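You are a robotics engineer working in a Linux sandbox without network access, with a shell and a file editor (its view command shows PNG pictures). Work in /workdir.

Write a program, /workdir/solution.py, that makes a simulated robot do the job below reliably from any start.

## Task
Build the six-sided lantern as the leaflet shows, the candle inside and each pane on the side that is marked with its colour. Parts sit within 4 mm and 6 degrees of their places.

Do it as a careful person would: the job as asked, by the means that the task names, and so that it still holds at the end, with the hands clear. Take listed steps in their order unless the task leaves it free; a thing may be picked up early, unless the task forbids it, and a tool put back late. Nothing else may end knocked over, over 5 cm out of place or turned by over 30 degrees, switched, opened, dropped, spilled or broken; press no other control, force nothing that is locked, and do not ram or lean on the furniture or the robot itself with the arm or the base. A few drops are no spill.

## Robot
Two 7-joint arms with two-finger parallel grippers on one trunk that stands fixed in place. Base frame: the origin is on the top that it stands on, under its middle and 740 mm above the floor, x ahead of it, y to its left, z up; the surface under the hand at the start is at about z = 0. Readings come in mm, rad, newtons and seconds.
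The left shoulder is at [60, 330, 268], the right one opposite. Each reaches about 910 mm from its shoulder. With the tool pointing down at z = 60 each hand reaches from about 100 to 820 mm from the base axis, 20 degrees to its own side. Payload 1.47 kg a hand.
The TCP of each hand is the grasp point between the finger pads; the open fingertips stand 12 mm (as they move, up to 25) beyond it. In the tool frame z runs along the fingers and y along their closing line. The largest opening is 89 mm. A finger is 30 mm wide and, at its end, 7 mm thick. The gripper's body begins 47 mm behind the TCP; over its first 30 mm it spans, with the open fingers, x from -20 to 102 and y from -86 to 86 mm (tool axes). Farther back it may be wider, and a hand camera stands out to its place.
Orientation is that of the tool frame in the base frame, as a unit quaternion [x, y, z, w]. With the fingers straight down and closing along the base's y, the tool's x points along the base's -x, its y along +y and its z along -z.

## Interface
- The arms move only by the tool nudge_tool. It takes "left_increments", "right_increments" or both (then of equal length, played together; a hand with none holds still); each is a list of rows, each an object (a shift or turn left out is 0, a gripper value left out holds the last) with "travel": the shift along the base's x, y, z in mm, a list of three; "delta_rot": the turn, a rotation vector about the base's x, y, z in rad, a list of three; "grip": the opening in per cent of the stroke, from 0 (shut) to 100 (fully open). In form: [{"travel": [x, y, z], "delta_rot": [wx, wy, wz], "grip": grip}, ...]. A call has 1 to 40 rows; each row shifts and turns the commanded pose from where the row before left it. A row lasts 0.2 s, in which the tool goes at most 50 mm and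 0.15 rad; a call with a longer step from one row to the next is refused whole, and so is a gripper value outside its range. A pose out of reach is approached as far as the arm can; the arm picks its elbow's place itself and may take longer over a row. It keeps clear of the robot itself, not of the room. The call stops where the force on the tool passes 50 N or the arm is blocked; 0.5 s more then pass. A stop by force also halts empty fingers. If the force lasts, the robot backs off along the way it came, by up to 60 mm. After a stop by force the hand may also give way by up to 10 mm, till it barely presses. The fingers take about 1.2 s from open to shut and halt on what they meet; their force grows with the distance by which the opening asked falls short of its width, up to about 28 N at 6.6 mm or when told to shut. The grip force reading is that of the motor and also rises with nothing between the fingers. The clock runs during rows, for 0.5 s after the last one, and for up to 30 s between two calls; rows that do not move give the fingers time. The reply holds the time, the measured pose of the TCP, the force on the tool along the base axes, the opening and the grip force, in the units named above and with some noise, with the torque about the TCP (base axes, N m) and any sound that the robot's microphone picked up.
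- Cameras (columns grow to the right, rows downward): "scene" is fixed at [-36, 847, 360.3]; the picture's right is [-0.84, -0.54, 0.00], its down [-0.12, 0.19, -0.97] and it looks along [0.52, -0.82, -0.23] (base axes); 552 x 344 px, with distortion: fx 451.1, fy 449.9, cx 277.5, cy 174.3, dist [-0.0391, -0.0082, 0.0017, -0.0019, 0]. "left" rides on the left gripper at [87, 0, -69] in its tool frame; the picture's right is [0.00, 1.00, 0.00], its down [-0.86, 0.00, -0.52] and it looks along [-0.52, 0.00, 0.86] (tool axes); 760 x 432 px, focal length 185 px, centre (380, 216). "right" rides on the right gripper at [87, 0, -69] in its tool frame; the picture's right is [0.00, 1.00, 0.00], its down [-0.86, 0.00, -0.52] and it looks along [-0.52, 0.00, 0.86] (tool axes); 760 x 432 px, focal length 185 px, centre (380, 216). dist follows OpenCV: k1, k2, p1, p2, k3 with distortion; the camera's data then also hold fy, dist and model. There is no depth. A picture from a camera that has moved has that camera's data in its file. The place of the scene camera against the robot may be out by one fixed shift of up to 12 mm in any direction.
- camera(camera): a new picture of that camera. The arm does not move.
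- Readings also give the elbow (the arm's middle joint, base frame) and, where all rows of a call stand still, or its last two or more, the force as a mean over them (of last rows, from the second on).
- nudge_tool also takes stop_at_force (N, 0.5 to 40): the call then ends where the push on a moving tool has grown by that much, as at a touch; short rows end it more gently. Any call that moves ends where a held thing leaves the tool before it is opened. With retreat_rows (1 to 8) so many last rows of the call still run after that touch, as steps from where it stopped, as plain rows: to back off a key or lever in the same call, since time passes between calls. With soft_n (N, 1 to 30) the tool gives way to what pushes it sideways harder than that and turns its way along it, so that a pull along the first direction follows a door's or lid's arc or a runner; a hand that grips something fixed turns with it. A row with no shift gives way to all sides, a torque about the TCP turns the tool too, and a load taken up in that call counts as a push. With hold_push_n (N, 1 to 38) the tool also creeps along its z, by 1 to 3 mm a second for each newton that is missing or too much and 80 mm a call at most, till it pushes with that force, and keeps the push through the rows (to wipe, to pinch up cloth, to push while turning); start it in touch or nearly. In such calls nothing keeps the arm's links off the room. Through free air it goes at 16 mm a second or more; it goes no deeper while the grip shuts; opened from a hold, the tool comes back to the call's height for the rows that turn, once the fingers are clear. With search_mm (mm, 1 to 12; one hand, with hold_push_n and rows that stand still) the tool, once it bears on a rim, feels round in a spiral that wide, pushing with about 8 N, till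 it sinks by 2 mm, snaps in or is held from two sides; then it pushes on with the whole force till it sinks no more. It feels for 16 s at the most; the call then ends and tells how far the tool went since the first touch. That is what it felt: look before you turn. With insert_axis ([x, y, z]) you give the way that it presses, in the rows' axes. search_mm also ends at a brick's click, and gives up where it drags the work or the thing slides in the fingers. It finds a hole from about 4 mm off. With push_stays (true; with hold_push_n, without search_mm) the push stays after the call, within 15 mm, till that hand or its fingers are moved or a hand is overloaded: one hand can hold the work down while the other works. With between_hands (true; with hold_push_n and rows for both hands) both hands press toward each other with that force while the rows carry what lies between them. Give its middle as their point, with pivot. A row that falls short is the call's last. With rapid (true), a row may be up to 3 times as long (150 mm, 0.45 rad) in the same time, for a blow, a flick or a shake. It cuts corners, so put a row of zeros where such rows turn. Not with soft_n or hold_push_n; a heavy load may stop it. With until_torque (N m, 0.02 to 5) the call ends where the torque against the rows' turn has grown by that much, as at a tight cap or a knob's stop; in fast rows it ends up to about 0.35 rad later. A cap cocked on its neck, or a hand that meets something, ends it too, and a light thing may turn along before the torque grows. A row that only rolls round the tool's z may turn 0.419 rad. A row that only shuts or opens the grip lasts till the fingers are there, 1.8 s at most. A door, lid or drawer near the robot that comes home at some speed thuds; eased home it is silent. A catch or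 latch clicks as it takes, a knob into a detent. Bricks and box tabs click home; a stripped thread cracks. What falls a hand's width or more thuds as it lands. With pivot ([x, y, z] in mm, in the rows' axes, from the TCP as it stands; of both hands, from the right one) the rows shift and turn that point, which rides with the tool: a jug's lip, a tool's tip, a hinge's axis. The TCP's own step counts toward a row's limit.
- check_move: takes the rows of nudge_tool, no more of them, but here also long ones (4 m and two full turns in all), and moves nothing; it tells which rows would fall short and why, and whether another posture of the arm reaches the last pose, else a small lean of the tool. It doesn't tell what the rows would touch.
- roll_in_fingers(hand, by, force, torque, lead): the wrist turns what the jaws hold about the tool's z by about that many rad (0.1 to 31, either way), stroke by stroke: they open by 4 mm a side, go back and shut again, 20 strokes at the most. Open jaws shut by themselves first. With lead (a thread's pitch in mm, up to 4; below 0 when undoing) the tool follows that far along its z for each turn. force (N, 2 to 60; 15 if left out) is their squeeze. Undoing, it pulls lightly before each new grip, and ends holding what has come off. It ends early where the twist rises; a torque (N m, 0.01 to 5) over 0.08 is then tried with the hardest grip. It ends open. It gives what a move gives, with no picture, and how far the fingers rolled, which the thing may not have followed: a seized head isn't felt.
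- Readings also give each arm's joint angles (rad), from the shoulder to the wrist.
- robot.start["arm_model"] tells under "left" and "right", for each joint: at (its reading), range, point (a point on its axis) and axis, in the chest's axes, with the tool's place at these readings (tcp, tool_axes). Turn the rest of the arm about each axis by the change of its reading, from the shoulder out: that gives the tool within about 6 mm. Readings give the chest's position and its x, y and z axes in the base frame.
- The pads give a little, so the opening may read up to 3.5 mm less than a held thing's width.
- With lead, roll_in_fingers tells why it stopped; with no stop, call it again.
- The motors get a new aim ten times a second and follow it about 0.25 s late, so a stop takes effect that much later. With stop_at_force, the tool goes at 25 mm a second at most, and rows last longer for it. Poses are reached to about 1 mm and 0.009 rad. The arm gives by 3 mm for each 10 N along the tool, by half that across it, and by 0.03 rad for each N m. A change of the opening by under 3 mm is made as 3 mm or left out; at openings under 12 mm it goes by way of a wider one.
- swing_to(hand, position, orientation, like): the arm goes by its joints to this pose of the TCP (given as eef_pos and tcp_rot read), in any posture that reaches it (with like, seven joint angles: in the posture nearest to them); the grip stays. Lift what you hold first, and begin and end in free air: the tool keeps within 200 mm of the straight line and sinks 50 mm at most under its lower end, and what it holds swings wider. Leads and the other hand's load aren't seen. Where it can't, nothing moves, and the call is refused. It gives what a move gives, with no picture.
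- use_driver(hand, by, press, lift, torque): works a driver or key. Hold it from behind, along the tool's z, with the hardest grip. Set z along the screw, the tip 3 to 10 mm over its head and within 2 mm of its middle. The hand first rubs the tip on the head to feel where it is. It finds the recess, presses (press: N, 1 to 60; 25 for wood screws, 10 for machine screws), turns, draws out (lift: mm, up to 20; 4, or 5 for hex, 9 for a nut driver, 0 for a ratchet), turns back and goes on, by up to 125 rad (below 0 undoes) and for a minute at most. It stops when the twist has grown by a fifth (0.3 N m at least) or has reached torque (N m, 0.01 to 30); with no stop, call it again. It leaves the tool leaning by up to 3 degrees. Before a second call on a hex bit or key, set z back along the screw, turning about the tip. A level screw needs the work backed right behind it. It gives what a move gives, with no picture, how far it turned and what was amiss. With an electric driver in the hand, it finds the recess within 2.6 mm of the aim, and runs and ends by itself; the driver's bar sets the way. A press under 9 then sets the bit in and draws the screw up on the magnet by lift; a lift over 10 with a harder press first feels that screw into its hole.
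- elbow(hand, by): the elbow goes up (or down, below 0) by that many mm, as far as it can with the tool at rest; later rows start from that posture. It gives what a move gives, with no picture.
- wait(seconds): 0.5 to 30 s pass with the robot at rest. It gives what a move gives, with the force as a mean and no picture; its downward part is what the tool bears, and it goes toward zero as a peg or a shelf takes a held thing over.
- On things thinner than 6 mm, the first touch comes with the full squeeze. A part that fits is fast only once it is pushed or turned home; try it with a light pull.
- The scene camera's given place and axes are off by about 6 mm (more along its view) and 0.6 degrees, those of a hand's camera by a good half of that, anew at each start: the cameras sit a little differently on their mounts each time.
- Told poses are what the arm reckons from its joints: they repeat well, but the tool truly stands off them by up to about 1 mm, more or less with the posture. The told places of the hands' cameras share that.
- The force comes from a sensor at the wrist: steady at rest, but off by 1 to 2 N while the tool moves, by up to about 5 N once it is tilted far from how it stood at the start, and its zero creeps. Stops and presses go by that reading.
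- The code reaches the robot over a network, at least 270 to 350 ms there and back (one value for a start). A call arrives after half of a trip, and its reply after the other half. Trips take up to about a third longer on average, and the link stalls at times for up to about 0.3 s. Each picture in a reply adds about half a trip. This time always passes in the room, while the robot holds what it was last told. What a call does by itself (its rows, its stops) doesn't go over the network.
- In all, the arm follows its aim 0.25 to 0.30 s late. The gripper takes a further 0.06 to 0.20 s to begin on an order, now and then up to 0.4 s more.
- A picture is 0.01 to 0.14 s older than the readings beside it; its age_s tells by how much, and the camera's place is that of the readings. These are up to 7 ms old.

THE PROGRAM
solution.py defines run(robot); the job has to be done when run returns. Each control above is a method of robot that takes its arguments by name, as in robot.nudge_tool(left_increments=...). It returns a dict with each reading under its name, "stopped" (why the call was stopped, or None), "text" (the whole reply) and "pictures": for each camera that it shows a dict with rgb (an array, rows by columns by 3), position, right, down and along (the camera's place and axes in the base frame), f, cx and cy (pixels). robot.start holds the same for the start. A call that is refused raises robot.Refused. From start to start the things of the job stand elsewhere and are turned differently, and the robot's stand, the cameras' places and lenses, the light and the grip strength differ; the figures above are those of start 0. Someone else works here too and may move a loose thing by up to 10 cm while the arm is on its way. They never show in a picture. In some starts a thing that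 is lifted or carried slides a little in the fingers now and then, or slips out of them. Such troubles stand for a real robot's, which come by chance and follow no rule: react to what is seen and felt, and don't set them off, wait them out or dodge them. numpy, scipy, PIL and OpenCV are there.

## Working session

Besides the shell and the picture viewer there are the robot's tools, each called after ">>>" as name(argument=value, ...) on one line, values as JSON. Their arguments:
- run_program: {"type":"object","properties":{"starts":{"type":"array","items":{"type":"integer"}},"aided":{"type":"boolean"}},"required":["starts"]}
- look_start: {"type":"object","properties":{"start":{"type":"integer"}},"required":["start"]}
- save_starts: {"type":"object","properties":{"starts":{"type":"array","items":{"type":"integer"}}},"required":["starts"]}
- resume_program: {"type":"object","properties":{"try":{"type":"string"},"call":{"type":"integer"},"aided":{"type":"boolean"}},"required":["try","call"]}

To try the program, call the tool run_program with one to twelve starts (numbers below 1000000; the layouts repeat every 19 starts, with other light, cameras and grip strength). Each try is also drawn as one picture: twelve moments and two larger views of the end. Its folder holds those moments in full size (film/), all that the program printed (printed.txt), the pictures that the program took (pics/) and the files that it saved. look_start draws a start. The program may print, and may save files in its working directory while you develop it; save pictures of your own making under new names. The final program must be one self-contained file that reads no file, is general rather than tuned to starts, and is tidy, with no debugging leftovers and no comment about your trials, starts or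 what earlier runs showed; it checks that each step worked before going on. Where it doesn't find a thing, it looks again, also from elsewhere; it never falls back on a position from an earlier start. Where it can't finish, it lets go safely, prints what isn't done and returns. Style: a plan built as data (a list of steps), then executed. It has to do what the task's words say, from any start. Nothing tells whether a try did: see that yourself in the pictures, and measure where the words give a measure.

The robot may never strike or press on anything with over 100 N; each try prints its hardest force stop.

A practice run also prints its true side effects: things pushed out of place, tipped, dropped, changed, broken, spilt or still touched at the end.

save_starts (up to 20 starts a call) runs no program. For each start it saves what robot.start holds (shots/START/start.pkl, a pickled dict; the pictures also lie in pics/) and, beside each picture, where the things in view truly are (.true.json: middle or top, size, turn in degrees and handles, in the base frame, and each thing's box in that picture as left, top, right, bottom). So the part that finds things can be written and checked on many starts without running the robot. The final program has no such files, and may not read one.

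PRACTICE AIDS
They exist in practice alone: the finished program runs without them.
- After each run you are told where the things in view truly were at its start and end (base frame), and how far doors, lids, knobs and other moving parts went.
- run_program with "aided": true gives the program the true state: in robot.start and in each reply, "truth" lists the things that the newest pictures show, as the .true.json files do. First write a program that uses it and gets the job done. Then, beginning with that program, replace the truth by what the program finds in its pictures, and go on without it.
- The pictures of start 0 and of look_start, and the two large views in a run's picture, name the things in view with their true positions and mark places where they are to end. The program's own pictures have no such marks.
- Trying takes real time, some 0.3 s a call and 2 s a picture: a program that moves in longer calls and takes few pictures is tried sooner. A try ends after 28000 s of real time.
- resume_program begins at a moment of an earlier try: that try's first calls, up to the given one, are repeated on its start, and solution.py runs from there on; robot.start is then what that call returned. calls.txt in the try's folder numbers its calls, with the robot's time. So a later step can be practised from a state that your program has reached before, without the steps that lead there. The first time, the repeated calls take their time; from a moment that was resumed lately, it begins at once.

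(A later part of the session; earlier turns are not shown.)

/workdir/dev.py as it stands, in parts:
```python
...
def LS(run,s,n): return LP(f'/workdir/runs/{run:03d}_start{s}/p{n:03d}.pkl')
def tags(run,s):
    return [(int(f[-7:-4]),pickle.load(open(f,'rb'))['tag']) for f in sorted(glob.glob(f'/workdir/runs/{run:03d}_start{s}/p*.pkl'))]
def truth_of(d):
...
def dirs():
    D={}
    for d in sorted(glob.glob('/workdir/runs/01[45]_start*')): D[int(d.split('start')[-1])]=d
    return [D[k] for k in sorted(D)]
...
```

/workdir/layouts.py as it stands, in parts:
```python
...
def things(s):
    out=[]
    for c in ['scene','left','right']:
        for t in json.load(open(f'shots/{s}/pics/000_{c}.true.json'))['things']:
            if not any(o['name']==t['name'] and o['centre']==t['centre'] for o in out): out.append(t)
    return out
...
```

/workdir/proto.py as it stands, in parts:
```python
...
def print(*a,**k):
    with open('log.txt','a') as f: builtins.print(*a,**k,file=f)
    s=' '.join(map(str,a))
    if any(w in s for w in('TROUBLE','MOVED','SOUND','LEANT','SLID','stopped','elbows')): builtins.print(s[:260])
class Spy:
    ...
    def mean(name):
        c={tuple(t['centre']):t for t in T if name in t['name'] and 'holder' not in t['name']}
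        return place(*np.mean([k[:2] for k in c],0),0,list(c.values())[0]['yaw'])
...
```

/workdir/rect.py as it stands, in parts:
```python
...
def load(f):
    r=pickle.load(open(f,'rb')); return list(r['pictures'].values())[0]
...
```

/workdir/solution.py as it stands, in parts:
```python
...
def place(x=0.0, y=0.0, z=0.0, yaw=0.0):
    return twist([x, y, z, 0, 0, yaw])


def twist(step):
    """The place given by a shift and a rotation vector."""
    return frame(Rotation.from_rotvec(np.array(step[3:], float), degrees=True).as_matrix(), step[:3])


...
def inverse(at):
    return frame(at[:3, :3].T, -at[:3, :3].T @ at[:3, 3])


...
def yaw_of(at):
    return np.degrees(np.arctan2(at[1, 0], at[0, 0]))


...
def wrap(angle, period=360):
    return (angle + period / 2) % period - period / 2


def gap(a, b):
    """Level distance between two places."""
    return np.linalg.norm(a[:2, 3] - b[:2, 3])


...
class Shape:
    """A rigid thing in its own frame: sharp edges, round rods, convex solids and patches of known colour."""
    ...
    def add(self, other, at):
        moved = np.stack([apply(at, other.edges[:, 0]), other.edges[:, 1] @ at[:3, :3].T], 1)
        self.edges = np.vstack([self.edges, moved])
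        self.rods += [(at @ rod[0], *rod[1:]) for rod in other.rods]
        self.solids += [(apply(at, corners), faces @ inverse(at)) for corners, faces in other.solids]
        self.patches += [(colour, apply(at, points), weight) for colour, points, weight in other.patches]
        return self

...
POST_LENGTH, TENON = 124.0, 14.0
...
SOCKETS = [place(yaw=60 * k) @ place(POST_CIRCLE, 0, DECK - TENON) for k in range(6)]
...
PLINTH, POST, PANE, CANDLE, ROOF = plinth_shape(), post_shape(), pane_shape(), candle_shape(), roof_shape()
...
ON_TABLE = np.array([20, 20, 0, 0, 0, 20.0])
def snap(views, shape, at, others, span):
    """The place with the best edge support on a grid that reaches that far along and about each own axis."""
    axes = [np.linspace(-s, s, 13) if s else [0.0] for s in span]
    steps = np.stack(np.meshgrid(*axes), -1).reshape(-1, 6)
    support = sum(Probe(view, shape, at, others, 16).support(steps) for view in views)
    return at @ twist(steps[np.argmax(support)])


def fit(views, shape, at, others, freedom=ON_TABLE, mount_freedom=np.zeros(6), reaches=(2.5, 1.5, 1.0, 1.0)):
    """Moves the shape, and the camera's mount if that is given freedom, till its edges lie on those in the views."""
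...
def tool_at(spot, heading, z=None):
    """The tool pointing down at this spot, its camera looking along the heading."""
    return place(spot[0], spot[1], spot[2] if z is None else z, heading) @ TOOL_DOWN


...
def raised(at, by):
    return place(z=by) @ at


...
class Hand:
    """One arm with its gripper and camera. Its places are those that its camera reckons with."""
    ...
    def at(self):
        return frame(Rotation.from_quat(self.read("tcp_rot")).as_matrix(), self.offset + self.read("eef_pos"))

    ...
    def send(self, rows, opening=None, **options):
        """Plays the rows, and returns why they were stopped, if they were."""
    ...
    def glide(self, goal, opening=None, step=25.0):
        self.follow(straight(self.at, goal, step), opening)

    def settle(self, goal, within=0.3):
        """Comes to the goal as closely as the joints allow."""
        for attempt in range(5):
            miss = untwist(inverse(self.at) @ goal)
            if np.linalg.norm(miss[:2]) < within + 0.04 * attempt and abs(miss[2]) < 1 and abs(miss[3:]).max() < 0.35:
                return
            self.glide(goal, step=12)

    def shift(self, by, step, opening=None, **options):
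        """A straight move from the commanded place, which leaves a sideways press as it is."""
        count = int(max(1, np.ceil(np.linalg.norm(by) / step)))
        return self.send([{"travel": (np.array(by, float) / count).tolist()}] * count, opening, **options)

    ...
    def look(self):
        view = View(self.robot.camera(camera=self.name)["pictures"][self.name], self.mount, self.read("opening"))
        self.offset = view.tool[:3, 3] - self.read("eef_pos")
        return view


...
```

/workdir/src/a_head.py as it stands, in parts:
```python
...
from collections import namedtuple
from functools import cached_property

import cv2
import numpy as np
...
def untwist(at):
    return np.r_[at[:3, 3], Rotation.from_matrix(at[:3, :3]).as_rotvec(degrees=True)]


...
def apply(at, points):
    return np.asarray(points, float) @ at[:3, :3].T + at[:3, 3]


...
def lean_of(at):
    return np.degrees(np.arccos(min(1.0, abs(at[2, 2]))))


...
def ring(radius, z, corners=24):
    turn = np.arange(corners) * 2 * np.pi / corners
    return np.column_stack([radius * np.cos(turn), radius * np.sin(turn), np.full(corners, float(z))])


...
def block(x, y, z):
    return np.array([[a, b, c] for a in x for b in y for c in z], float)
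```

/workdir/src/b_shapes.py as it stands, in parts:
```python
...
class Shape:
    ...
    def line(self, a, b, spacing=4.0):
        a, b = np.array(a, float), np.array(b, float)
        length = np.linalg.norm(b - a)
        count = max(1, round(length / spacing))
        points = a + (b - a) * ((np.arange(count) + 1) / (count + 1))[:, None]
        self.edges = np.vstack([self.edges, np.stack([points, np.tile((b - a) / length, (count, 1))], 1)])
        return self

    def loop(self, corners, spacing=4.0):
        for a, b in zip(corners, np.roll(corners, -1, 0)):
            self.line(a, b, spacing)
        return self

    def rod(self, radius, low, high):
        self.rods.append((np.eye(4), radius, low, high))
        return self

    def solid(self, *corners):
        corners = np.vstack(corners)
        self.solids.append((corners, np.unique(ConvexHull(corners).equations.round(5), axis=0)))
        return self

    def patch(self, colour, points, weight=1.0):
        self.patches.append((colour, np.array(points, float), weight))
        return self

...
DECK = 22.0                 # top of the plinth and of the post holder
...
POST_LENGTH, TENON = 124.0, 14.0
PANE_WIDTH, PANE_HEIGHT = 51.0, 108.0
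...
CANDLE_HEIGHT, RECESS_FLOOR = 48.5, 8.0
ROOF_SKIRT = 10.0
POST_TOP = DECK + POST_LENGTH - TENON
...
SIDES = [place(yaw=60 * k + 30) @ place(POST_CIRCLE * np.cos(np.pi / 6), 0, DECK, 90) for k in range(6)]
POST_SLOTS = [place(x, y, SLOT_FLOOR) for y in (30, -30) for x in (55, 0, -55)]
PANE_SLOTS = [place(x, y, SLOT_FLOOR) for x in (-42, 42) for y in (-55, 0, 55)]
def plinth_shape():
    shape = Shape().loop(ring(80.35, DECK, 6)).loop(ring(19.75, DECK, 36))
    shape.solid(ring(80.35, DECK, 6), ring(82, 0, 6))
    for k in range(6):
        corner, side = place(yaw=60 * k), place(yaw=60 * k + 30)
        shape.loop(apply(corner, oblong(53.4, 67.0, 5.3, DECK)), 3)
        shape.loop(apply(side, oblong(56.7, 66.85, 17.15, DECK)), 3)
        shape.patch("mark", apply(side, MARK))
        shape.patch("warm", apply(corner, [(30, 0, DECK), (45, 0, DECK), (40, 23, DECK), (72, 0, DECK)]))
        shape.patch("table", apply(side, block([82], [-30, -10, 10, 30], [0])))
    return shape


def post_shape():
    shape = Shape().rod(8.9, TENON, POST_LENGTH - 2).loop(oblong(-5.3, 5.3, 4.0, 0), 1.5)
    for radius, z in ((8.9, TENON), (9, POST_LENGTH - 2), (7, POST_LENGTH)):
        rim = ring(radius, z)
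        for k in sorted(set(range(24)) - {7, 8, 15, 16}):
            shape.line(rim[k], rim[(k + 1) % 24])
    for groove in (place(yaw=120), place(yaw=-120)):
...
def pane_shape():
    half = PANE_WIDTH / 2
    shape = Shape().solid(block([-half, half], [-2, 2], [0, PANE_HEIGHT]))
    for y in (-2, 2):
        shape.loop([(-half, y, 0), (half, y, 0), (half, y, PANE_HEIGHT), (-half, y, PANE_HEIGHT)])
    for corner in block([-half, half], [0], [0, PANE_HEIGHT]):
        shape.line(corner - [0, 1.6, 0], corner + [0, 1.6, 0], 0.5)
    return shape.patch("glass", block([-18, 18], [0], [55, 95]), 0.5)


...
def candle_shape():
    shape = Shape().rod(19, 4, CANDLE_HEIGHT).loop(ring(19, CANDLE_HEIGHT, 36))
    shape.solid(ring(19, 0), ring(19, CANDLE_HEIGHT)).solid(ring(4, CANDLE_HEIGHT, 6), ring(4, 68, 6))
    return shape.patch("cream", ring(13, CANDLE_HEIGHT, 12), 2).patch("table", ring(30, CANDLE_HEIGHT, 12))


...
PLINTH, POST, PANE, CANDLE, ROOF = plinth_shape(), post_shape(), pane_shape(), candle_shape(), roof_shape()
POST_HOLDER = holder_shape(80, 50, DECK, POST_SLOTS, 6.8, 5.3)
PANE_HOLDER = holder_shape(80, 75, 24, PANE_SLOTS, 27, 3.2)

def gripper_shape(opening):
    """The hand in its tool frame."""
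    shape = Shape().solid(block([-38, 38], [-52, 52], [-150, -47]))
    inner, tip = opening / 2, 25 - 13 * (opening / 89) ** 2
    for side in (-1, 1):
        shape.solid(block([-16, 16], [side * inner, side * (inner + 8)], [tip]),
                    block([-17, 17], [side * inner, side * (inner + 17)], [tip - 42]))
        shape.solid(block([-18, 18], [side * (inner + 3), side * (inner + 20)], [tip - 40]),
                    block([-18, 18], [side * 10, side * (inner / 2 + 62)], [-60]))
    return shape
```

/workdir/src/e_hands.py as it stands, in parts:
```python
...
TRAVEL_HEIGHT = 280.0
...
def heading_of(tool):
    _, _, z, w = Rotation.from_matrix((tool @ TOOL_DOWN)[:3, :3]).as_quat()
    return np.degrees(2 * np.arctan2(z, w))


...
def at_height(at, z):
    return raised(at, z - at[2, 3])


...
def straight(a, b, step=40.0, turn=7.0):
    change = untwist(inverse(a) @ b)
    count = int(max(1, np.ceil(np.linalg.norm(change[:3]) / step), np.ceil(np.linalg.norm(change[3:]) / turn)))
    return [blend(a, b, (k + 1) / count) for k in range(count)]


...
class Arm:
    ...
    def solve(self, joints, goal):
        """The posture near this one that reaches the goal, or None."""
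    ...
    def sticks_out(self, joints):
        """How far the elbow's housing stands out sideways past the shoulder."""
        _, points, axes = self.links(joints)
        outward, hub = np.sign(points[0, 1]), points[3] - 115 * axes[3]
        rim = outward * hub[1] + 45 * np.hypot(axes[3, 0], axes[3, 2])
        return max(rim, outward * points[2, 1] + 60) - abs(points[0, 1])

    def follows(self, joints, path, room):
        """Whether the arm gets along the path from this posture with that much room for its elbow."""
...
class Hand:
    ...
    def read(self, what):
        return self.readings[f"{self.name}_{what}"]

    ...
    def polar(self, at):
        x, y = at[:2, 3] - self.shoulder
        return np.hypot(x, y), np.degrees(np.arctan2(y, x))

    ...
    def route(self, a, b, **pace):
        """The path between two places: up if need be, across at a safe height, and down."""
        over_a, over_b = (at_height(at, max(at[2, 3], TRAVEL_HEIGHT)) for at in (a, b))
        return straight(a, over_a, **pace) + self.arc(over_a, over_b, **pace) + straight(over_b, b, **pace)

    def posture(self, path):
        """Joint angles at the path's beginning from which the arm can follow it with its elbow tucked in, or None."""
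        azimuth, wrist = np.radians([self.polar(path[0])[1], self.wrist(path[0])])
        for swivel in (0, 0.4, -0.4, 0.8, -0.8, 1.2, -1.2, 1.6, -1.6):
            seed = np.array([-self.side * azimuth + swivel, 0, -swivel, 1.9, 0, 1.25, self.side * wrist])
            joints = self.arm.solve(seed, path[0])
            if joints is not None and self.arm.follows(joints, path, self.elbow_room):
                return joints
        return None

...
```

```bash
cd /workdir && sed -n 1,40p runs/015_start9/log.txt | cut -c1-150 | grep -n "POST\|chose\|place_mid\|short" | head; python - <<'E'
exec(open('dev.py').read())
T=tags(15,9); print([t for t in T if t[1]=='place_mid'][:4])
n=[t[0] for t in T if t[1]=='place_mid'][1]
v=LS(15,9,n); print(v.rec['hand'],untwist(v.mount).round(4).tolist(),heading_of(v.tool),v.tool[:3,3],lean_of(v.tool)); print([t for t in v.rec['truth'] if 'plinth' in t['name'] or t['centre'][2]>75])
E
sed -n 66,76p runs/015_start9/calls.txt | cut -c1-120
```

```text
4: chose right 180 tilt 0 r 367 7 12 dq 0.03
9:  [43] place_mid plinth 408.04 73.10 0.00 yaw -164.25 share 0.89 of 279
11:  aim miss [ 0.36  0.09 17.23 -0.06  0.1   0.17]  short -0.47 F [-0.4, 0.1, -0.1] [-0.03, -0.09, 0.01] miss [-0.47  0.07 -0.47 -0.04 -0.16 -0.18]
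13:POST 5
14: chose left 240 tilt -20 r 143 -12 -1 dq 0.01
19:  [71] place_mid plinth 407.66 75.00 0.00 yaw -163.99 share 0.96 of 388
21:  aim miss [ 5.55 -0.21 16.12  0.29  0.02  0.18]  short 0.05 F [0.3, 0.2, 0.9] [0.0, 0.06, 0.01] miss [-0.61  0.2   0.27  0.29  0.02  0.18]
23:POST 4
24: chose left -90 tilt -20 r 168 37 -31 dq 0.03
29:  [98] place_mid plinth 407.54 74.96 0.00 yaw -164.06 share 0.92 of 402
[(43, 'place_mid'), (71, 'place_mid'), (98, 'place_mid'), (125, 'place_mid')]
left [-1.9475, 2.9954, 1.6329, 0.3439, 0.2081, 0.1179] 135.7703459808889 [393.97  16.43 139.35] 19.85839711381895
[{'name': 'lantern plinth', 'centre': [408.0, 76.0, 11.0], 'size': [164.0, 142.0, 22.0], 'yaw': -164.0, 'tilt': 0, 'foot_top_z': [0.0, 22.0]}, {'name': 'lantern post', 'centre': [394.0, 18.0, 96.0], 'size': [18.0, 18.0, 124.0], 'yaw': -104.0, 'tilt': 1, 'foot_top_z': [34.0, 158.0]}, {'name': 'leaflet', 'centre': [654.0, 9.0, 133.0], 'size': [420.0, 193.0, 265.0], 'yaw': -91.0, 'tilt': 0, 'foot_top_z': [0.0, 265.0]}]
66 114.7 s camera
67 116.7 s nudge_tool
68 121.0 s nudge_tool
69 121.3 s camera
70 124.0 s nudge_tool
71 124.4 s camera
72 126.1 s nudge_tool
73 128.6 s nudge_tool
74 130.7 s nudge_tool
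75 132.2 s nudge_tool
76 134.1 s nudge_tool
```

```bash
cd /workdir && sed -n 33,56p runs/015_start9/log.txt | cut -c1-150 | grep "POST\|chose\|place_mid"; python - <<'E'
exec(open('dev.py').read())
print([t for t in tags(15,9) if t[1]=='place_mid'][4:7])
E
cat > exp.py <<'E'
def hold(v,S,held):
    s=Shape().add(S,held); at=snap([v],s,[v.tool],Shape(),[0,1.5,2,0,0,0])
    f=fit([v],s,at,Shape(),np.array([1,1,3,.3,.1,.1]),reaches=(1.5,1,1))
    return inverse(v.tool)@f.at@held
def run(robot):
    np.set_printoptions(precision=1,suppress=True,linewidth=200)
    robot.start['arm_model']=ARM; rd=dict(robot.start); robot.start.setdefault('chest position',[0,0,268])
    rd.update(robot.wait(seconds=0.5))
    h=Hand(robot,'left',rd); h.mount=twist([-1.9475, 2.9954, 1.6329, 0.3439, 0.2081, 0.1179])
    P=place(407.6,75,0,-164); v=h.look()
    k=min(SOCKETS,key=lambda s:gap(P@s,h.at)); turn=round(wrap(heading_of(h.at)-yaw_of(P@k))/30)*30
    held=inverse(tool_at([0,0,107],turn)); print('turn',turn,lean_of(h.at)); held0=held
    modes={'s4':dict(stop_at_force=4),'s12':dict(stop_at_force=12),'soft':dict(stop_at_force=10,soft_n=1),'push':dict(hold_push_n=8,soft_n=1),'search':dict(hold_push_n=8,search_mm=3)}
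    for dx,dy,yaw in((0,0,0),(1,0,0),(-1.6,0,0),(0,1.6,0),(2.5,0,0),(0,0,3.5),(0,0,-6),(1,0,-3)):
        out=f'{dx} {dy} {yaw}:'
        for name,opt in modes.items():
            v=h.look(); o=Shape().add(POST,v.tool@held).add(CANDLE,P@place(z=8))
            f=fit([v],PLINTH,snap([v],PLINTH,[P],o,ON_TABLE*.25),o); moved=untwist(inverse(P)@f.at); P=f.at; held=hold(v,POST,held0)
            if np.abs(moved).max()>.6: out+=f' [moved {moved[[0,1,5]]}]'
            goal=P@k@place(yaw=yaw)@inverse(held)@place(dx,dy); t=rd['time_s']
            h.settle(raised(goal,TENON+3),0.2)
            try:
                if name in('push','search'):
                    h.shift([0,0,-5],1.5,stop_at_force=2); st=h.send([{'travel':[0,0,0]}]*12,**opt)
                else: st=h.shift([0,0,-20],1.5,**opt)
            except robot.Refused as e: out+=f' {name} refused {e}'; continue
            m=untwist(inverse(P@k)@h.at@held); out+=f' | {name} {m[2]:.1f} y{m[5]:.1f} l{np.hypot(m[3],m[4]):.1f} t{rd["time_s"]-t:.0f}'
            h.shift([0,0,TENON+12-m[2]],4); h.glide(raised(P@k@inverse(held),TENON+12))
        print(out)
E
python - <<'E'
import pickle
st=pickle.load(open('/workdir/shots/9/start.pkl','rb'))
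import glob
src=''.join(open(f).read() for f in sorted(glob.glob('/workdir/src/[a-y]_*.py')))
open('/workdir/solution.py','w').write(src+'ARM=%r\n'%st['arm_model']+open('/workdir/exp.py').read())
E
```

```text
POST 2
 chose left 240 tilt -10 r 200 -16 53 dq 0.0
  [125] place_mid plinth 407.00 74.79 0.00 yaw -163.93 share 0.95 of 372
POST 3
 chose left 180 tilt -10 r 206 -41 46 dq 0.0
  [152] place_mid plinth 406.99 74.76 0.00 yaw -164.03 share 0.96 of 298
POST 1
 chose left -90 tilt -10 r 219 28 -99 dq 0.0
[(152, 'place_mid'), (175, 'place_mid'), (202, 'place_mid')]
```

```bash
cd /workdir && sed -i 's/held=inverse(tool_at(\[0,0,107\],turn));/held=inverse(tool_at([0,0,107],turn)@twist([0,0,0,0,-20,0]));/' solution.py && grep -c "0,-20,0" solution.py
```

```text
1
```

>>> resume_program(try="015_start9", call=71, aided=true)

```text
start 9: the program ran to its end; ended at 786 s after 343 calls; force stops 0; side effects: hex post0 is still touched; picture: runs/016_start9/film.png
truly, at the start (base frame, mm): lantern plinth middle [408.0, 76.0, 11.0], turned -164.0 degrees; lantern post middle [197.0, 290.0, 70.0], turned -88.0 degrees; lantern post middle [199.0, 235.0, 70.0], turned -88.0 degrees; lantern post middle [201.0, 180.0, 70.0], turned -88.0 degrees; lantern post middle [256.0, 292.0, 70.0], turned -88.0 degrees; lantern post middle [259.0, 238.0, 70.0], turned -88.0 degrees; lantern post middle [261.0, 183.0, 70.0], turned -88.0 degrees; orange pane middle [312.0, -177.0, 62.0], turned -78.0 degrees; green pane middle [366.0, -165.0, 62.0], turned -78.0 degrees; blue pane middle [330.0, -259.0, 62.0], turned -78.0 degrees; orange pane middle [438.0, -236.0, 62.0], turned -78.0 degrees; green pane middle [416.0, -154.0, 62.0], turned -78.0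 degrees; blue pane middle [384.0, -247.0, 62.0], turned -78.0 degrees; flameless votive middle [307.0, -58.0, 34.0], turned 55.0 degrees; lantern roof middle [457.0, 312.0, 51.0], turned -81.0 degrees; leaflet middle [654.0, 9.0, 133.0], turned -91.0 degrees
truly, at the end (base frame, mm): lantern plinth middle [384.0, 93.0, 11.0], turned -180.0 degrees; lantern post middle [357.0, 38.0, 107.0], turned -116.0 degrees; lantern post middle [199.0, 235.0, 70.0], turned -88.0 degrees; lantern post middle [201.0, 180.0, 70.0], turned -88.0 degrees; lantern post middle [256.0, 292.0, 70.0], turned -88.0 degrees; lantern post middle [259.0, 238.0, 70.0], turned -88.0 degrees; lantern post middle [261.0, 183.0, 70.0], turned -88.0 degrees; orange pane middle [312.0, -177.0, 62.0], turned -78.0 degrees; green pane middle [366.0, -165.0, 62.0], turned -78.0 degrees; blue pane middle [330.0, -259.0, 62.0], turned -78.0 degrees; orange pane middle [438.0, -236.0, 62.0], turned -78.0 degrees; green pane middle [416.0, -154.0, 62.0], turned -78.0 degrees; blue pane middle [384.0, -247.0, 62.0], turned -78.0 degrees; flameless votive middle [384.0, 93.0, 42.0], turned 45.0 degrees; lantern roof middle [457.0, 312.0, 51.0], turned -81.0 degrees; post holder middle [229.0, 236.0, 11.0], turned -88.0 degrees
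turn -120 19.86865032152789
0 0 0: | s4 0.6 y-0.2 l0.1 t10 | s12 0.5 y-0.1 l0.3 t10 | soft 0.9 y-0.0 l0.3 t12 | push 3.5 y-0.8 l0.7 t11 [moved [ 0.4 -1.1 -0.4]] | search -2.0 y-1.5 l0.8 t22
1 0 0: [moved [ 4.1 -5.2 -3.3]] | s4 -1.2 y-0.1 l0.5 t9 | s12 -1.9 y-0.5 l0.5 t12 | soft -1.9 y-0.5 l0.4 t12 | push 2.1 y-0.4 l0.4 t13 [moved [ 1.2 -0.6 -0.7]] | search -2.3 y-0.9 l1.2 t23
-1.6 0 0: [moved [ 2.5 -6.8 -3.5]] | s4 -2.3 y-0.2 l0.1 t12 | s12 -1.5 y0.4 l0.0 t6 [moved [ 1.1 -0.6 -0.6]] | soft -1.7 y-0.1 l0.2 t12 | push 10.1 y0.2 l0.3 t13 | search 4.5 y-1.8 l0.9 t17
0 1.6 0: [moved [ 0.3 -0.6 -0.4]] | s4 11.5 y-0.2 l0.1 t10 | s12 11.6 y-0.4 l0.3 t11 | soft 13.3 y0.1 l0.3 t10 | push 4.8 y-0.8 l0.9 t13 [moved [ 0.9 -0.7 -0.4]] | search 0.6 y-0.9 l2.3 t26
2.5 0 0: [moved [ 0.9 -0.3 -0.5]] | s4 10.5 y-0.2 l0.4 t10 | s12 9.9 y-0.1 l0.3 t11 | soft 0.6 y-0.5 l0.6 t10 | push -3.2 y-0.3 l0.6 t11 [moved [ 2.3 -1.5 -1.3]] | search -3.7 y-1.7 l0.6 t28
0 0 3.5: [moved [ 3.4 -1.5 -2. ]] | s4 5.8 y3.6 l0.1 t8 | s12 6.9 y3.0 l0.4 t12 | soft 5.2 y3.4 l0.3 t11 | push 6.4 y3.4 l0.7 t13 | search 1.9 y5.0 l1.9 t24
0 0 -6: | s4 5.5 y-5.9 l0.5 t11 | s12 5.9 y-5.9 l0.6 t12 | soft 4.1 y-6.0 l0.3 t7 | push 1.7 y-6.1 l0.5 t11 | search -6.1 y-4.5 l1.3 t13
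1 0 -3: [moved [ 0.8 -0.6 -0.6]] | s4 4.2 y-3.0 l0.5 t11 | s12 2.2 y-2.9 l0.5 t12 | soft -3.0 y-2.7 l0.0 t12 | push -8.4 y-3.1 l0.4 t11 [moved [ 1.8 -1.6 -1.3]] | search -8.5 y-3.1 l1.7 t14
```

```bash
cd /workdir && grep "chose\|place_mid" runs/015_start14/log.txt | sed -n 3,8p; python - <<'E'
exec(open('dev.py').read())
v=LS(15,14,80); print(untwist(v.mount).round(3).tolist(),v.rec['hand'],v.rec['tag'])
E
```

```text
 chose left -90 tilt -10 r 222 4 3 dq 0.01
  [80] place_mid plinth 259.77 -0.38 0.00 yaw 85.28 share 0.83 of 422
 chose left -60 tilt 0 r 225 20 -32 dq 0.01
  [105] place_mid plinth 259.53 -0.44 0.00 yaw 85.12 share 0.85 of 482
 chose left 240 tilt 0 r 232 -12 29 dq 0.0
  [135] place_mid plinth 259.13 0.34 0.00 yaw 85.22 share 0.80 of 351
[1.427, 2.908, 1.744, -0.159, -0.171, -0.239] left place_mid
```

```bash
cd /workdir && cat > exp.py <<'E'
def hold(v,S,held):
    s=Shape().add(S,held); at=snap([v],s,[v.tool@place(z=d) for d in range(-8,20,4)],Shape(),[0,1.5,2,0,0,0])
    f=fit([v],s,at,Shape(),np.array([1,1,3,.3,.1,.1]),reaches=(1.5,1,1))
    return inverse(v.tool)@f.at@held
def run(robot):
    np.set_printoptions(precision=1,suppress=True,linewidth=200)
    robot.start['arm_model']=ARM; rd=dict(robot.start); robot.start.setdefault('chest position',[0,0,268])
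    rd.update(robot.wait(seconds=0.5))
    h=Hand(robot,'left',rd); h.mount=twist([1.427, 2.908, 1.744, -0.159, -0.171, -0.239])
    P=place(259.5,-0.4,0,85.1); v=h.look()
    k=min(SOCKETS,key=lambda s:gap(P@s,h.at)); turn=round(wrap(heading_of(h.at)-yaw_of(P@k))/30)*30
    held=inverse(tool_at([0,0,107],turn)); print('turn',turn,lean_of(h.at)); held0=held
    modes={'s4':dict(stop_at_force=4),'s10':dict(stop_at_force=10),'soft5':dict(stop_at_force=5,soft_n=1),'soft10':dict(stop_at_force=10,soft_n=1)}
    for dx,dy,yaw in((0,0,0),(1,0,0),(-1,0,0),(1.6,0,0),(-1.6,0,0),(0,1,0),(0,-1,0),(0,1.6,0),(0,-1.6,0),(2.3,0,0),(0,0,2),(0,0,-2),(0,0,3),(0,0,-3),(0,0,4.5)):
        out=f'{dx} {dy} {yaw}:'
        for name,opt in modes.items():
            v=h.look(); o=Shape().add(POST,v.tool@held).add(CANDLE,P@place(z=8))
            f=fit([v],PLINTH,snap([v],PLINTH,[P],o,ON_TABLE*.25),o); moved=untwist(inverse(P)@f.at); P=f.at; held=hold(v,POST,held0)
            if np.abs(moved).max()>.6: out+=f' [moved {moved[[0,1,5]]}]'
            goal=P@k@place(yaw=yaw)@inverse(held)@place(dx,dy); t=rd['time_s']
            h.settle(raised(goal,TENON+3),0.2)
            st=h.shift([0,0,-20],1.5,**opt)
            m=untwist(inverse(P@k)@h.at@held); out+=f' | {name} {m[2]:.1f}'
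            h.shift([0,0,TENON+12-m[2]],4); h.glide(raised(P@k@inverse(held),TENON+12))
        print(out,held[:3,3])
E
cat > mkexp.py <<'E'
import pickle,glob,sys
st=pickle.load(open(f'/workdir/shots/{sys.argv[1]}/start.pkl','rb'))
src=''.join(open(f).read() for f in sorted(glob.glob('/workdir/src/[a-e]_*.py')))
open('/workdir/solution.py','w').write(src+'ARM=%r\n'%st['arm_model']+open('/workdir/exp.py').read())
E
python mkexp.py 14
```

```text
(no output)
```

>>> resume_program(try="015_start14", call=105, aided=true)

```text
start 14: the program ran to its end; ended at 1009 s after 491 calls; force stops 0; side effects: hex post0 is still touched; picture: runs/017_start14/film.png
truly, at the start (base frame, mm): lantern plinth middle [260.0, -1.0, 11.0], turned 85.0 degrees; lantern post middle [280.0, 283.0, 70.0], turned -112.0 degrees; lantern post middle [259.0, 232.0, 70.0], turned -112.0 degrees; lantern post middle [239.0, 181.0, 70.0], turned -112.0 degrees; lantern post middle [336.0, 260.0, 70.0], turned -112.0 degrees; lantern post middle [315.0, 209.0, 70.0], turned -112.0 degrees; lantern post middle [294.0, 158.0, 70.0], turned -112.0 degrees; orange pane middle [279.0, -224.0, 62.0], turned -68.0 degrees; green pane middle [331.0, -203.0, 62.0], turned -68.0 degrees; blue pane middle [310.0, -302.0, 62.0], turned -68.0 degrees; orange pane middle [413.0, -261.0, 62.0], turned -68.0 degrees; green pane middle [378.0, -184.0, 62.0], turned -68.0 degrees; blue pane middle [362.0, -281.0, 62.0], turned -68.0 degrees; flameless votive middle [427.0, -94.0, 34.0], turned 175.0 degrees; lantern roof middle [532.0, 325.0, 51.0], turned 134.0 degrees; leaflet middle [582.0, -48.0, 133.0], turned -88.0 degrees
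truly, at the end (base frame, mm): lantern plinth middle [259.0, 0.0, 11.0], turned 85.0 degrees; lantern post middle [211.0, 36.0, 94.0], turned 141.0 degrees; lantern post middle [205.0, -25.0, 70.0], turned -155.0 degrees; lantern post middle [239.0, 181.0, 70.0], turned -112.0 degrees; lantern post middle [336.0, 260.0, 70.0], turned -112.0 degrees; lantern post middle [315.0, 209.0, 70.0], turned -112.0 degrees; lantern post middle [294.0, 158.0, 70.0], turned -112.0 degrees; orange pane middle [279.0, -224.0, 62.0], turned -68.0 degrees; green pane middle [331.0, -203.0, 62.0], turned -68.0 degrees; blue pane middle [310.0, -302.0, 62.0], turned -68.0 degrees; orange pane middle [413.0, -261.0, 62.0], turned -68.0 degrees; green pane middle [378.0, -184.0, 62.0], turned -68.0 degrees; blue pane middle [362.0, -281.0, 62.0], turned -68.0 degrees; flameless votive middle [259.0, 0.0, 42.0], turned 174.0 degrees; lantern roof middle [532.0, 325.0, 51.0], turned 134.0 degrees; post holder middle [287.0, 220.0, 11.0], turned -112.0 degrees
turn -60 0.11459008845867368
0 0 0: | s4 0.5 | s10 1.5 | soft5 1.7 | soft10 1.1 [  0.1  -0.6 106.1]
1 0 0: | s4 11.2 | s10 0.7 | soft5 0.6 | soft10 0.2 [ -0.9  -0.5 107.1]
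-1 0 0: | s4 0.5 | s10 2.4 | soft5 1.9 | soft10 2.1 [  0.9  -0.2 105.2]
1.6 0 0: | s4 6.7 | s10 0.0 | soft5 6.6 | soft10 0.9 [ -0.   -0.  106.3]
-1.6 0 0: | s4 1.1 | s10 3.1 | soft5 1.7 | soft10 2.0 [  1.   -0.3 104.7]
0 1 0: | s4 16.0 | s10 15.5 | soft5 2.0 | soft10 1.9 [  1.   -0.3 104.7]
0 -1 0: | s4 13.1 | s10 1.0 | soft5 12.9 | soft10 1.9 [  0.8  -0.1 104.8]
0 1.6 0: | s4 12.0 | s10 1.1 | soft5 7.8 | soft10 1.6 [  0.6  -0.7 105. ]
0 -1.6 0: | s4 12.6 | s10 11.6 | soft5 12.7 | soft10 0.7 [ -0.4  -0.  105.7]
2.3 0 0: | s4 13.8 | s10 6.1 | soft5 7.9 | soft10 1.0 [ -0.4  -0.2 106. ]
0 0 2: | s4 0.5 | s10 1.3 | soft5 1.0 | soft10 1.5 [  0.5  -0.1 104.8]
0 0 -2: | s4 12.1 | s10 11.8 | soft5 11.3 | soft10 11.1 [ -0.6  -0.1 105.8]
0 0 3: | s4 -0.2 | s10 0.2 | soft5 1.1 | soft10 1.3 [  0.3  -0.1 104.9]
0 0 -3: | s4 12.3 | s10 12.8 | soft5 12.4 | soft10 12.3 [  0.2  -0.1 104.9]
0 0 4.5: | s4 0.7 | s10 1.9 | soft5 2.1 | soft10 1.9 [  1.2  -0.3 103.6]
```

```bash
cd /workdir && python - <<'E'
s=open('src/b_shapes.py').read()
s=s.replace('''    for corner in block([-half, half], [0], [0, PANE_HEIGHT]):
        shape.line(corner - [0, 1.6, 0], corner + [0, 1.6, 0], 0.5)
    return shape.patch("glass", block([-18, 18], [0], [55, 95]), 0.5)
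''','''    return shape


def loose_pane_shape():
    """A pane with play in its slot: it hides what is behind it, but its edges tell nothing."""
    half = PANE_WIDTH / 2
    shape = Shape().solid(block([-half, half], [-2, 2], [0, 16]), block([-half, half], [-5, 5], [PANE_HEIGHT]))
    return shape.patch("glass", block([-18, 18], [0], [55, 95]))
''')
s=s.replace("shape = Shape().rod(19, 4, CANDLE_HEIGHT).loop(ring(19, CANDLE_HEIGHT, 36))","shape = Shape().rod(19, 2, CANDLE_HEIGHT).loop(ring(19, CANDLE_HEIGHT, 36)).loop(ring(18.7, 0.5, 36))")
s=s.replace('''ring(13, CANDLE_HEIGHT, 12), 2).patch("table", ring(30, CANDLE_HEIGHT, 12))''','''ring(13, CANDLE_HEIGHT, 12)).patch("table", ring(30, CANDLE_HEIGHT, 12))''')
s=s.replace('''    shape.solid(ring(19, 0), ring(19, CANDLE_HEIGHT))''','''    shape.solid(ring(18.7, 0), ring(19, CANDLE_HEIGHT))''')
s=s.replace("inner, tip = opening / 2, 25","inner, tip = opening / 2 + 1.5, 25")
s=s.replace('''def gripper_shape(opening):''','''def obstacle_points(shape):
    return np.vstack([np.zeros((0, 3)), shape.edges[::2, 0]] + [corners for corners, _ in shape.solids])


def gripper_shape(opening):''')
open('src/b_shapes.py','w').write(s)
E
cat > src/f_world.py <<'E'


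# ---------------------------------------------------------------- what stands on the table

# grip: the TCP's height above the part's foot; width: what the jaws close on; opening: the jaws' gap on the way in;
# entry: how deep the part sinks into its seat; period: the turn after which it is the same again;
# turns: the headings that the hand may have against the part, each with its cost.
Kind = namedtuple("Kind", "name shape standing grip width opening entry period turns")
ANY_TURN = dict.fromkeys(range(0, 360, 15), 0)
GROOVE_IN_SIGHT = {60: 0, 90: 0, 30: 10, -60: 0, -90: 0, -30: 10}
POST_TURNS = {**GROOVE_IN_SIGHT, **dict.fromkeys((0, 120, 150, 180, -150, -120), 60)}
KINDS = {kind.name: kind for kind in (
    Kind("candle", CANDLE, CANDLE, 42, 38, 62, DECK - RECESS_FLOOR, 45, ANY_TURN),
    Kind("post", POST, POST, POST_LENGTH - 17, 18, 36, TENON, 360, POST_TURNS),
    Kind("pane", PANE, loose_pane_shape(), PANE_HEIGHT - 18, 4, 22, POST_TOP - DECK, 180, {0: 0, 180: 0}),
    Kind("roof", ROOF, ROOF, 95, 20.4, 45, ROOF_SKIRT, 60, ANY_TURN))}


class Part:
    """A part of the kit at its place on a thing."""

    def __init__(self, kind, thing, local):
        self.kind, self.colour, self.thing = KINDS[kind], None, None
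        self.move_to(thing, local)

    def move_to(self, thing, local):
        if self.thing:
            self.thing.parts.remove(self)
        self.thing, self.local = thing, local
        if thing:
            thing.parts.append(self)

    @property
    def at(self):
        return self.thing.at @ self.local


class Thing:
    """What stands on the table as one: a plinth or holder with the parts in it, or a part by itself."""

    def __init__(self, name, body, period, kind=None, slots=()):
        self.name, self.body, self.period = name, body, period
        self.at, self.parts = None, []
        self.freedom = np.array([1, 1, 0, 0, 0, period > 0], float)
        for slot in slots:
            Part(kind, self, slot)

    def shape(self, without=None):
        shape = Shape().add(self.body, np.eye(4))
        for part in self.parts:
            if part is not without:
                shape.add(part.kind.standing, part.local)
        return shape


class Table:
    def __init__(self):
        self.plinth = Thing("plinth", PLINTH, 60)
        self.things = [self.plinth,
                       Thing("roof", Shape(), 60, "roof", [np.eye(4)]),
                       Thing("post holder", POST_HOLDER, 180, "post", POST_SLOTS),
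                       Thing("pane holder", PANE_HOLDER, 180, "pane", PANE_SLOTS),
                       Thing("candle", Shape(), 0, "candle", [np.eye(4)])]

    def shape(self, without=None):
        """All that has been found, in the base frame, but for one thing or part."""
        shape = Shape()
        for thing in self.things:
            if thing.at is not None and thing is not without:
                shape.add(thing.shape(without), thing.at)
        return shape

    def spare(self, kind, colour=None):
        """The parts of that kind and colour which are not yet in the lantern."""
        return [part for thing in self.things if thing is not self.plinth for part in thing.parts
                if part.kind.name == kind and colour in (None, part.colour)]


# ---------------------------------------------------------------- choosing a grip

Way = namedtuple("Way", "hand part grip seat joints path")
CAMERA_HOUSING = block([62, 106], [-24, 24], [-150, -56])
TILTS = {0: 0, -10: 25, -20: 60, -30: 110, 10: 40, 20: 80}
WRIST_RANGE = 140.0
OTHER_SHOULDER_ROOM = 235.0


def crowding(hand_shape, tool, obstacles):
    """By how much the hand at that place comes nearer to the obstacles than is comfortable."""
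    points = apply(inverse(tool), obstacles)
    points = points[(points[:, 2] < 45) & (np.linalg.norm(points, axis=1) < 220)]
    clearance = min((points @ faces[:, :3].T + faces[:, 3]).max(1).min(initial=99) for _, faces in hand_shape.solids)
    return max(0.0, 8 - clearance) + 3 * max(0.0, -1 - clearance)


def surroundings(table, part, hands):
    """Points on all that the hand has to keep off: the kit, the robot's columns and the leaflet behind the kit."""
    points = [obstacle_points(table.shape(without=part))]
    points += [apply(other.at, other.kind.shape.edges[:, 0]) for thing in table.things for other in thing.parts
               if other is not part and other.kind.name == "pane"]
    for x, y, radius in [(*hand.shoulder, 70) for hand in hands] + [(0, 0, 45)]:
        points += [ring(radius, z) + [x, y, 0] for z in range(10, 340, 25)]
    for at, reach in ((part.at, 100 if part.kind.name == "roof" else 55), (table.plinth.at, 105)):
        wall = block([max(at[0, 3] + reach, 480)], at[1, 3] + np.arange(-150, 151, 20), range(0, 260, 20))
        points.append(wall + np.outer(wall[:, 2], [0.5, 0, 0]))
    return np.vstack(points)


def grips_by_cost(table, part, seats, hands):
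    """All the ways to hold the part from where it is to one of the seats, the most comfortable first."""
    kind, obstacles = part.kind, surroundings(table, part, hands)
    hand_shape = gripper_shape(kind.opening - 3).solid(CAMERA_HOUSING)
    turned = [seat @ place(yaw=yaw) for seat in seats for yaw in range(0, 360, kind.period)]
    found = []
    for (turn, turn_cost), (tilt, tilt_cost) in product(kind.turns.items(), TILTS.items()):
        grip = tool_at([0, 0, kind.grip], turn) @ twist([0, 0, 0, 0, tilt, 0])
        start = part.at @ grip
        start_cost = turn_cost + tilt_cost + 40 * crowding(hand_shape, start, obstacles) + lean_of(start)
        for hand, other in (hands, hands[::-1]):
            seat = min(turned, key=lambda seat: abs(hand.wrist(table.plinth.at @ seat @ grip)))
            ends = start, table.plinth.at @ seat @ grip
            wrist = max(abs(hand.wrist(at)) for at in ends)
            if wrist < WRIST_RANGE and min(other.polar(at)[0] for at in ends) > OTHER_SHOULDER_ROOM:
                reach = max(hand.polar(start)[0] - other.polar(start)[0], 0) + 0.2 * hand.polar(ends[1])[0]
                cost = start_cost + 40 * crowding(hand_shape, ends[1], obstacles) + 0.5 * wrist + reach
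                found.append((cost, hand, grip, seat))
    return sorted(found, key=lambda way: way[0])


def ways(table, part, seats, hands):
    """Yields the grips that an arm can carry through, first those which keep its elbow tucked in."""
    grips = grips_by_cost(table, part, seats, hands)
    for extra_room, dearer_by in ((0, 120), (60, 120), (300, 120), (0, 500), (300, 500)):
        for cost, hand, grip, seat in grips:
            if cost > grips[0][0] + dearer_by:
                break
            start, end = part.at @ grip, table.plinth.at @ seat @ grip
            over = at_height(start, TRAVEL_HEIGHT)
            path = [over] + straight(over, start, 60) + [over] + hand.route(over, end, step=70, turn=25)
            joints = hand.posture(path, extra_room)
            if joints is not None:
                yield Way(hand, part, grip, seat, joints, path)
E
python - <<'E'
s=open('/workdir/src/e_hands.py').read()
s=s.replace("def posture(self, path):","def posture(self, path, extra_room=0):").replace("self.arm.follows(joints, path, self.elbow_room)","self.arm.follows(joints, path, self.elbow_room + extra_room)")
open('/workdir/src/e_hands.py','w').write(s)
s=open('/workdir/src/a_head.py').read()
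s=s.replace("from functools import cached_property\n","from functools import cached_property\nfrom itertools import product\n")
open('/workdir/src/a_head.py','w').write(s)
E
cat > t13.py <<'E'
exec(open('dev.py').read())
import time,layouts
class Fake:
    def __init__(s,st): s.start=st
DD={int(d.split('start')[-1]):d for d in dirs()+['/workdir/runs/013_start8']}
def layout(s):
    if s in DD: return truth_of(DD[s])
    T=layouts.things(s)
    def g(n):
        c=[place(*t['centre'][:2],0,t['yaw']) for t in T if t['name']==n]
        if c: return c[0]
        c={tuple(t['centre']):t for t in T if t['name'].endswith(n.split()[0])}
        return place(*np.mean([k[:2] for k in c],0),0,list(c.values())[0]['yaw'])
    return {k:g(n) for k,n in dict(plinth='lantern plinth',posts='post holder',panes='pane holder',candle='flameless votive',roof='lantern roof').items()}
for s in map(int,sys.argv[1:]):
    st=pickle.load(open(f'shots/{s}/start.pkl','rb')); H=[Hand(Fake(st),n,st) for n in('left','right')]
    W=layout(s); T=Table(); t=time.time()
    for th,k in zip(T.things,('plinth','roof','posts','panes','candle')): th.at=W[k]
    for p,c in zip(T.things[3].parts,'oggbbo'): p.colour=c
    steps=[('candle',None,[place(z=8)])]+[('post',None,SOCKETS)]*6+[('pane','ogb'[k%3],[SIDES[k]]) for k in(2,1,0,5,4,3)]+[('roof',None,[place(z=122)])]
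    out=f'{s}:'
    for kind,col,seats in steps:
        seats=[a for a in seats if not any(p.kind.name==kind and gap(p.local,a)<5 for p in T.plinth.parts)]
        part=min(T.spare(kind,col),key=lambda p:min(h.polar(p.at)[0] for h in H))
        w=next(ways(T,part,seats,H),None)
        if w is None: out+=f' {kind}:NONE(r{min(h.polar(part.at)[0] for h in H):.0f})'; part.move_to(T.plinth,seats[0]); continue
        q=w.joints; so=0
        for g in w.path: q=w.hand.arm.solve(q,g); so=max(so,w.hand.arm.sticks_out(q))
        ob=surroundings(T,part,H); hs=gripper_shape(part.kind.opening-3).solid(CAMERA_HOUSING)
        cr=[crowding(hs,a,ob) for a in(part.at@w.grip,T.plinth.at@w.seat@w.grip)]
        f=''
        if lean_of(w.grip)>1: f+=f't{lean_of(w.grip):.0f}r{w.hand.polar(part.at)[0]:.0f}'
        if kind=='post' and round(wrap(heading_of(w.grip))) not in GROOVE_IN_SIGHT: f+='!turn'
        if so>w.hand.elbow_room+1: f+=f'!e{so:.0f}'
        if max(cr)>(7.5 if kind=='pane' else 4): f+='!c%.0f/%.0f'%tuple(cr)
        out+=f' {w.hand.name[0].upper()}{f}'
        part.move_to(T.plinth,w.seat)
    print(out,'%.0fs'%(time.time()-t),flush=True)
E
(python t13.py 0 1 2 3 4 5 6 7 8 9 > o1.txt 2>&1 &) ; python t13.py 10 11 12 13 14 15 16 17 18 > o2.txt 2>&1; sleep 20; cat o1.txt o2.txt
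```

```text
0: Lt10r306 Lt10r142 L L L Lt10r239 Lt10r267!turn R R R R R R L 2s
1: L Lt10r150 Lt10r153 L L L L R R R R R R L 2s
2: L L L L L L L Lt10r444 L R R R L L 2s
3: R Lt20r185 L L L L Lt10r303 R R R R R R L 2s
4: L L L L L L L Rt10r177 R R R R R L 2s
5: Lt20r211 L L L L L L R L R R L L L 2s
6: Lt30r110!e254 L L L L L L Rt10r175 R R R R R L 2s
7: L L L L L L L R R R R R R L 2s
8: Lt10r204 Lt10r133 Lt10r167 L L L L R R R R R R L 2s
9: R Lt10r143 Lt10r168 L L L L R R R R R R L 1s
10: R Lt10r131 Lt10r133 Lt10r150 L L L!turn R R R R R R L 2s
11: L L L L L L L R R R R R R L 2s
12: L Lt10r164 L L L L L R R R R R R L 2s
13: R Lt10r129!turn!e339 Lt10r150 Lt20r183!e185 Lt20r199 L!e180 L R R R R R R L 3s
14: R L L L L L L R R R R R R L 2s
15: L L L L L L L Rt10r153 R R Rt10r180 R R L 2s
16: L L L L L L L Rt10r145 R R Rt10r168 R R L 2s
17: L L L L L L L R R R R R R L 2s
18: L Lt10r153 L!turn L L L L R R R R Rt10r468 R L 2s
```

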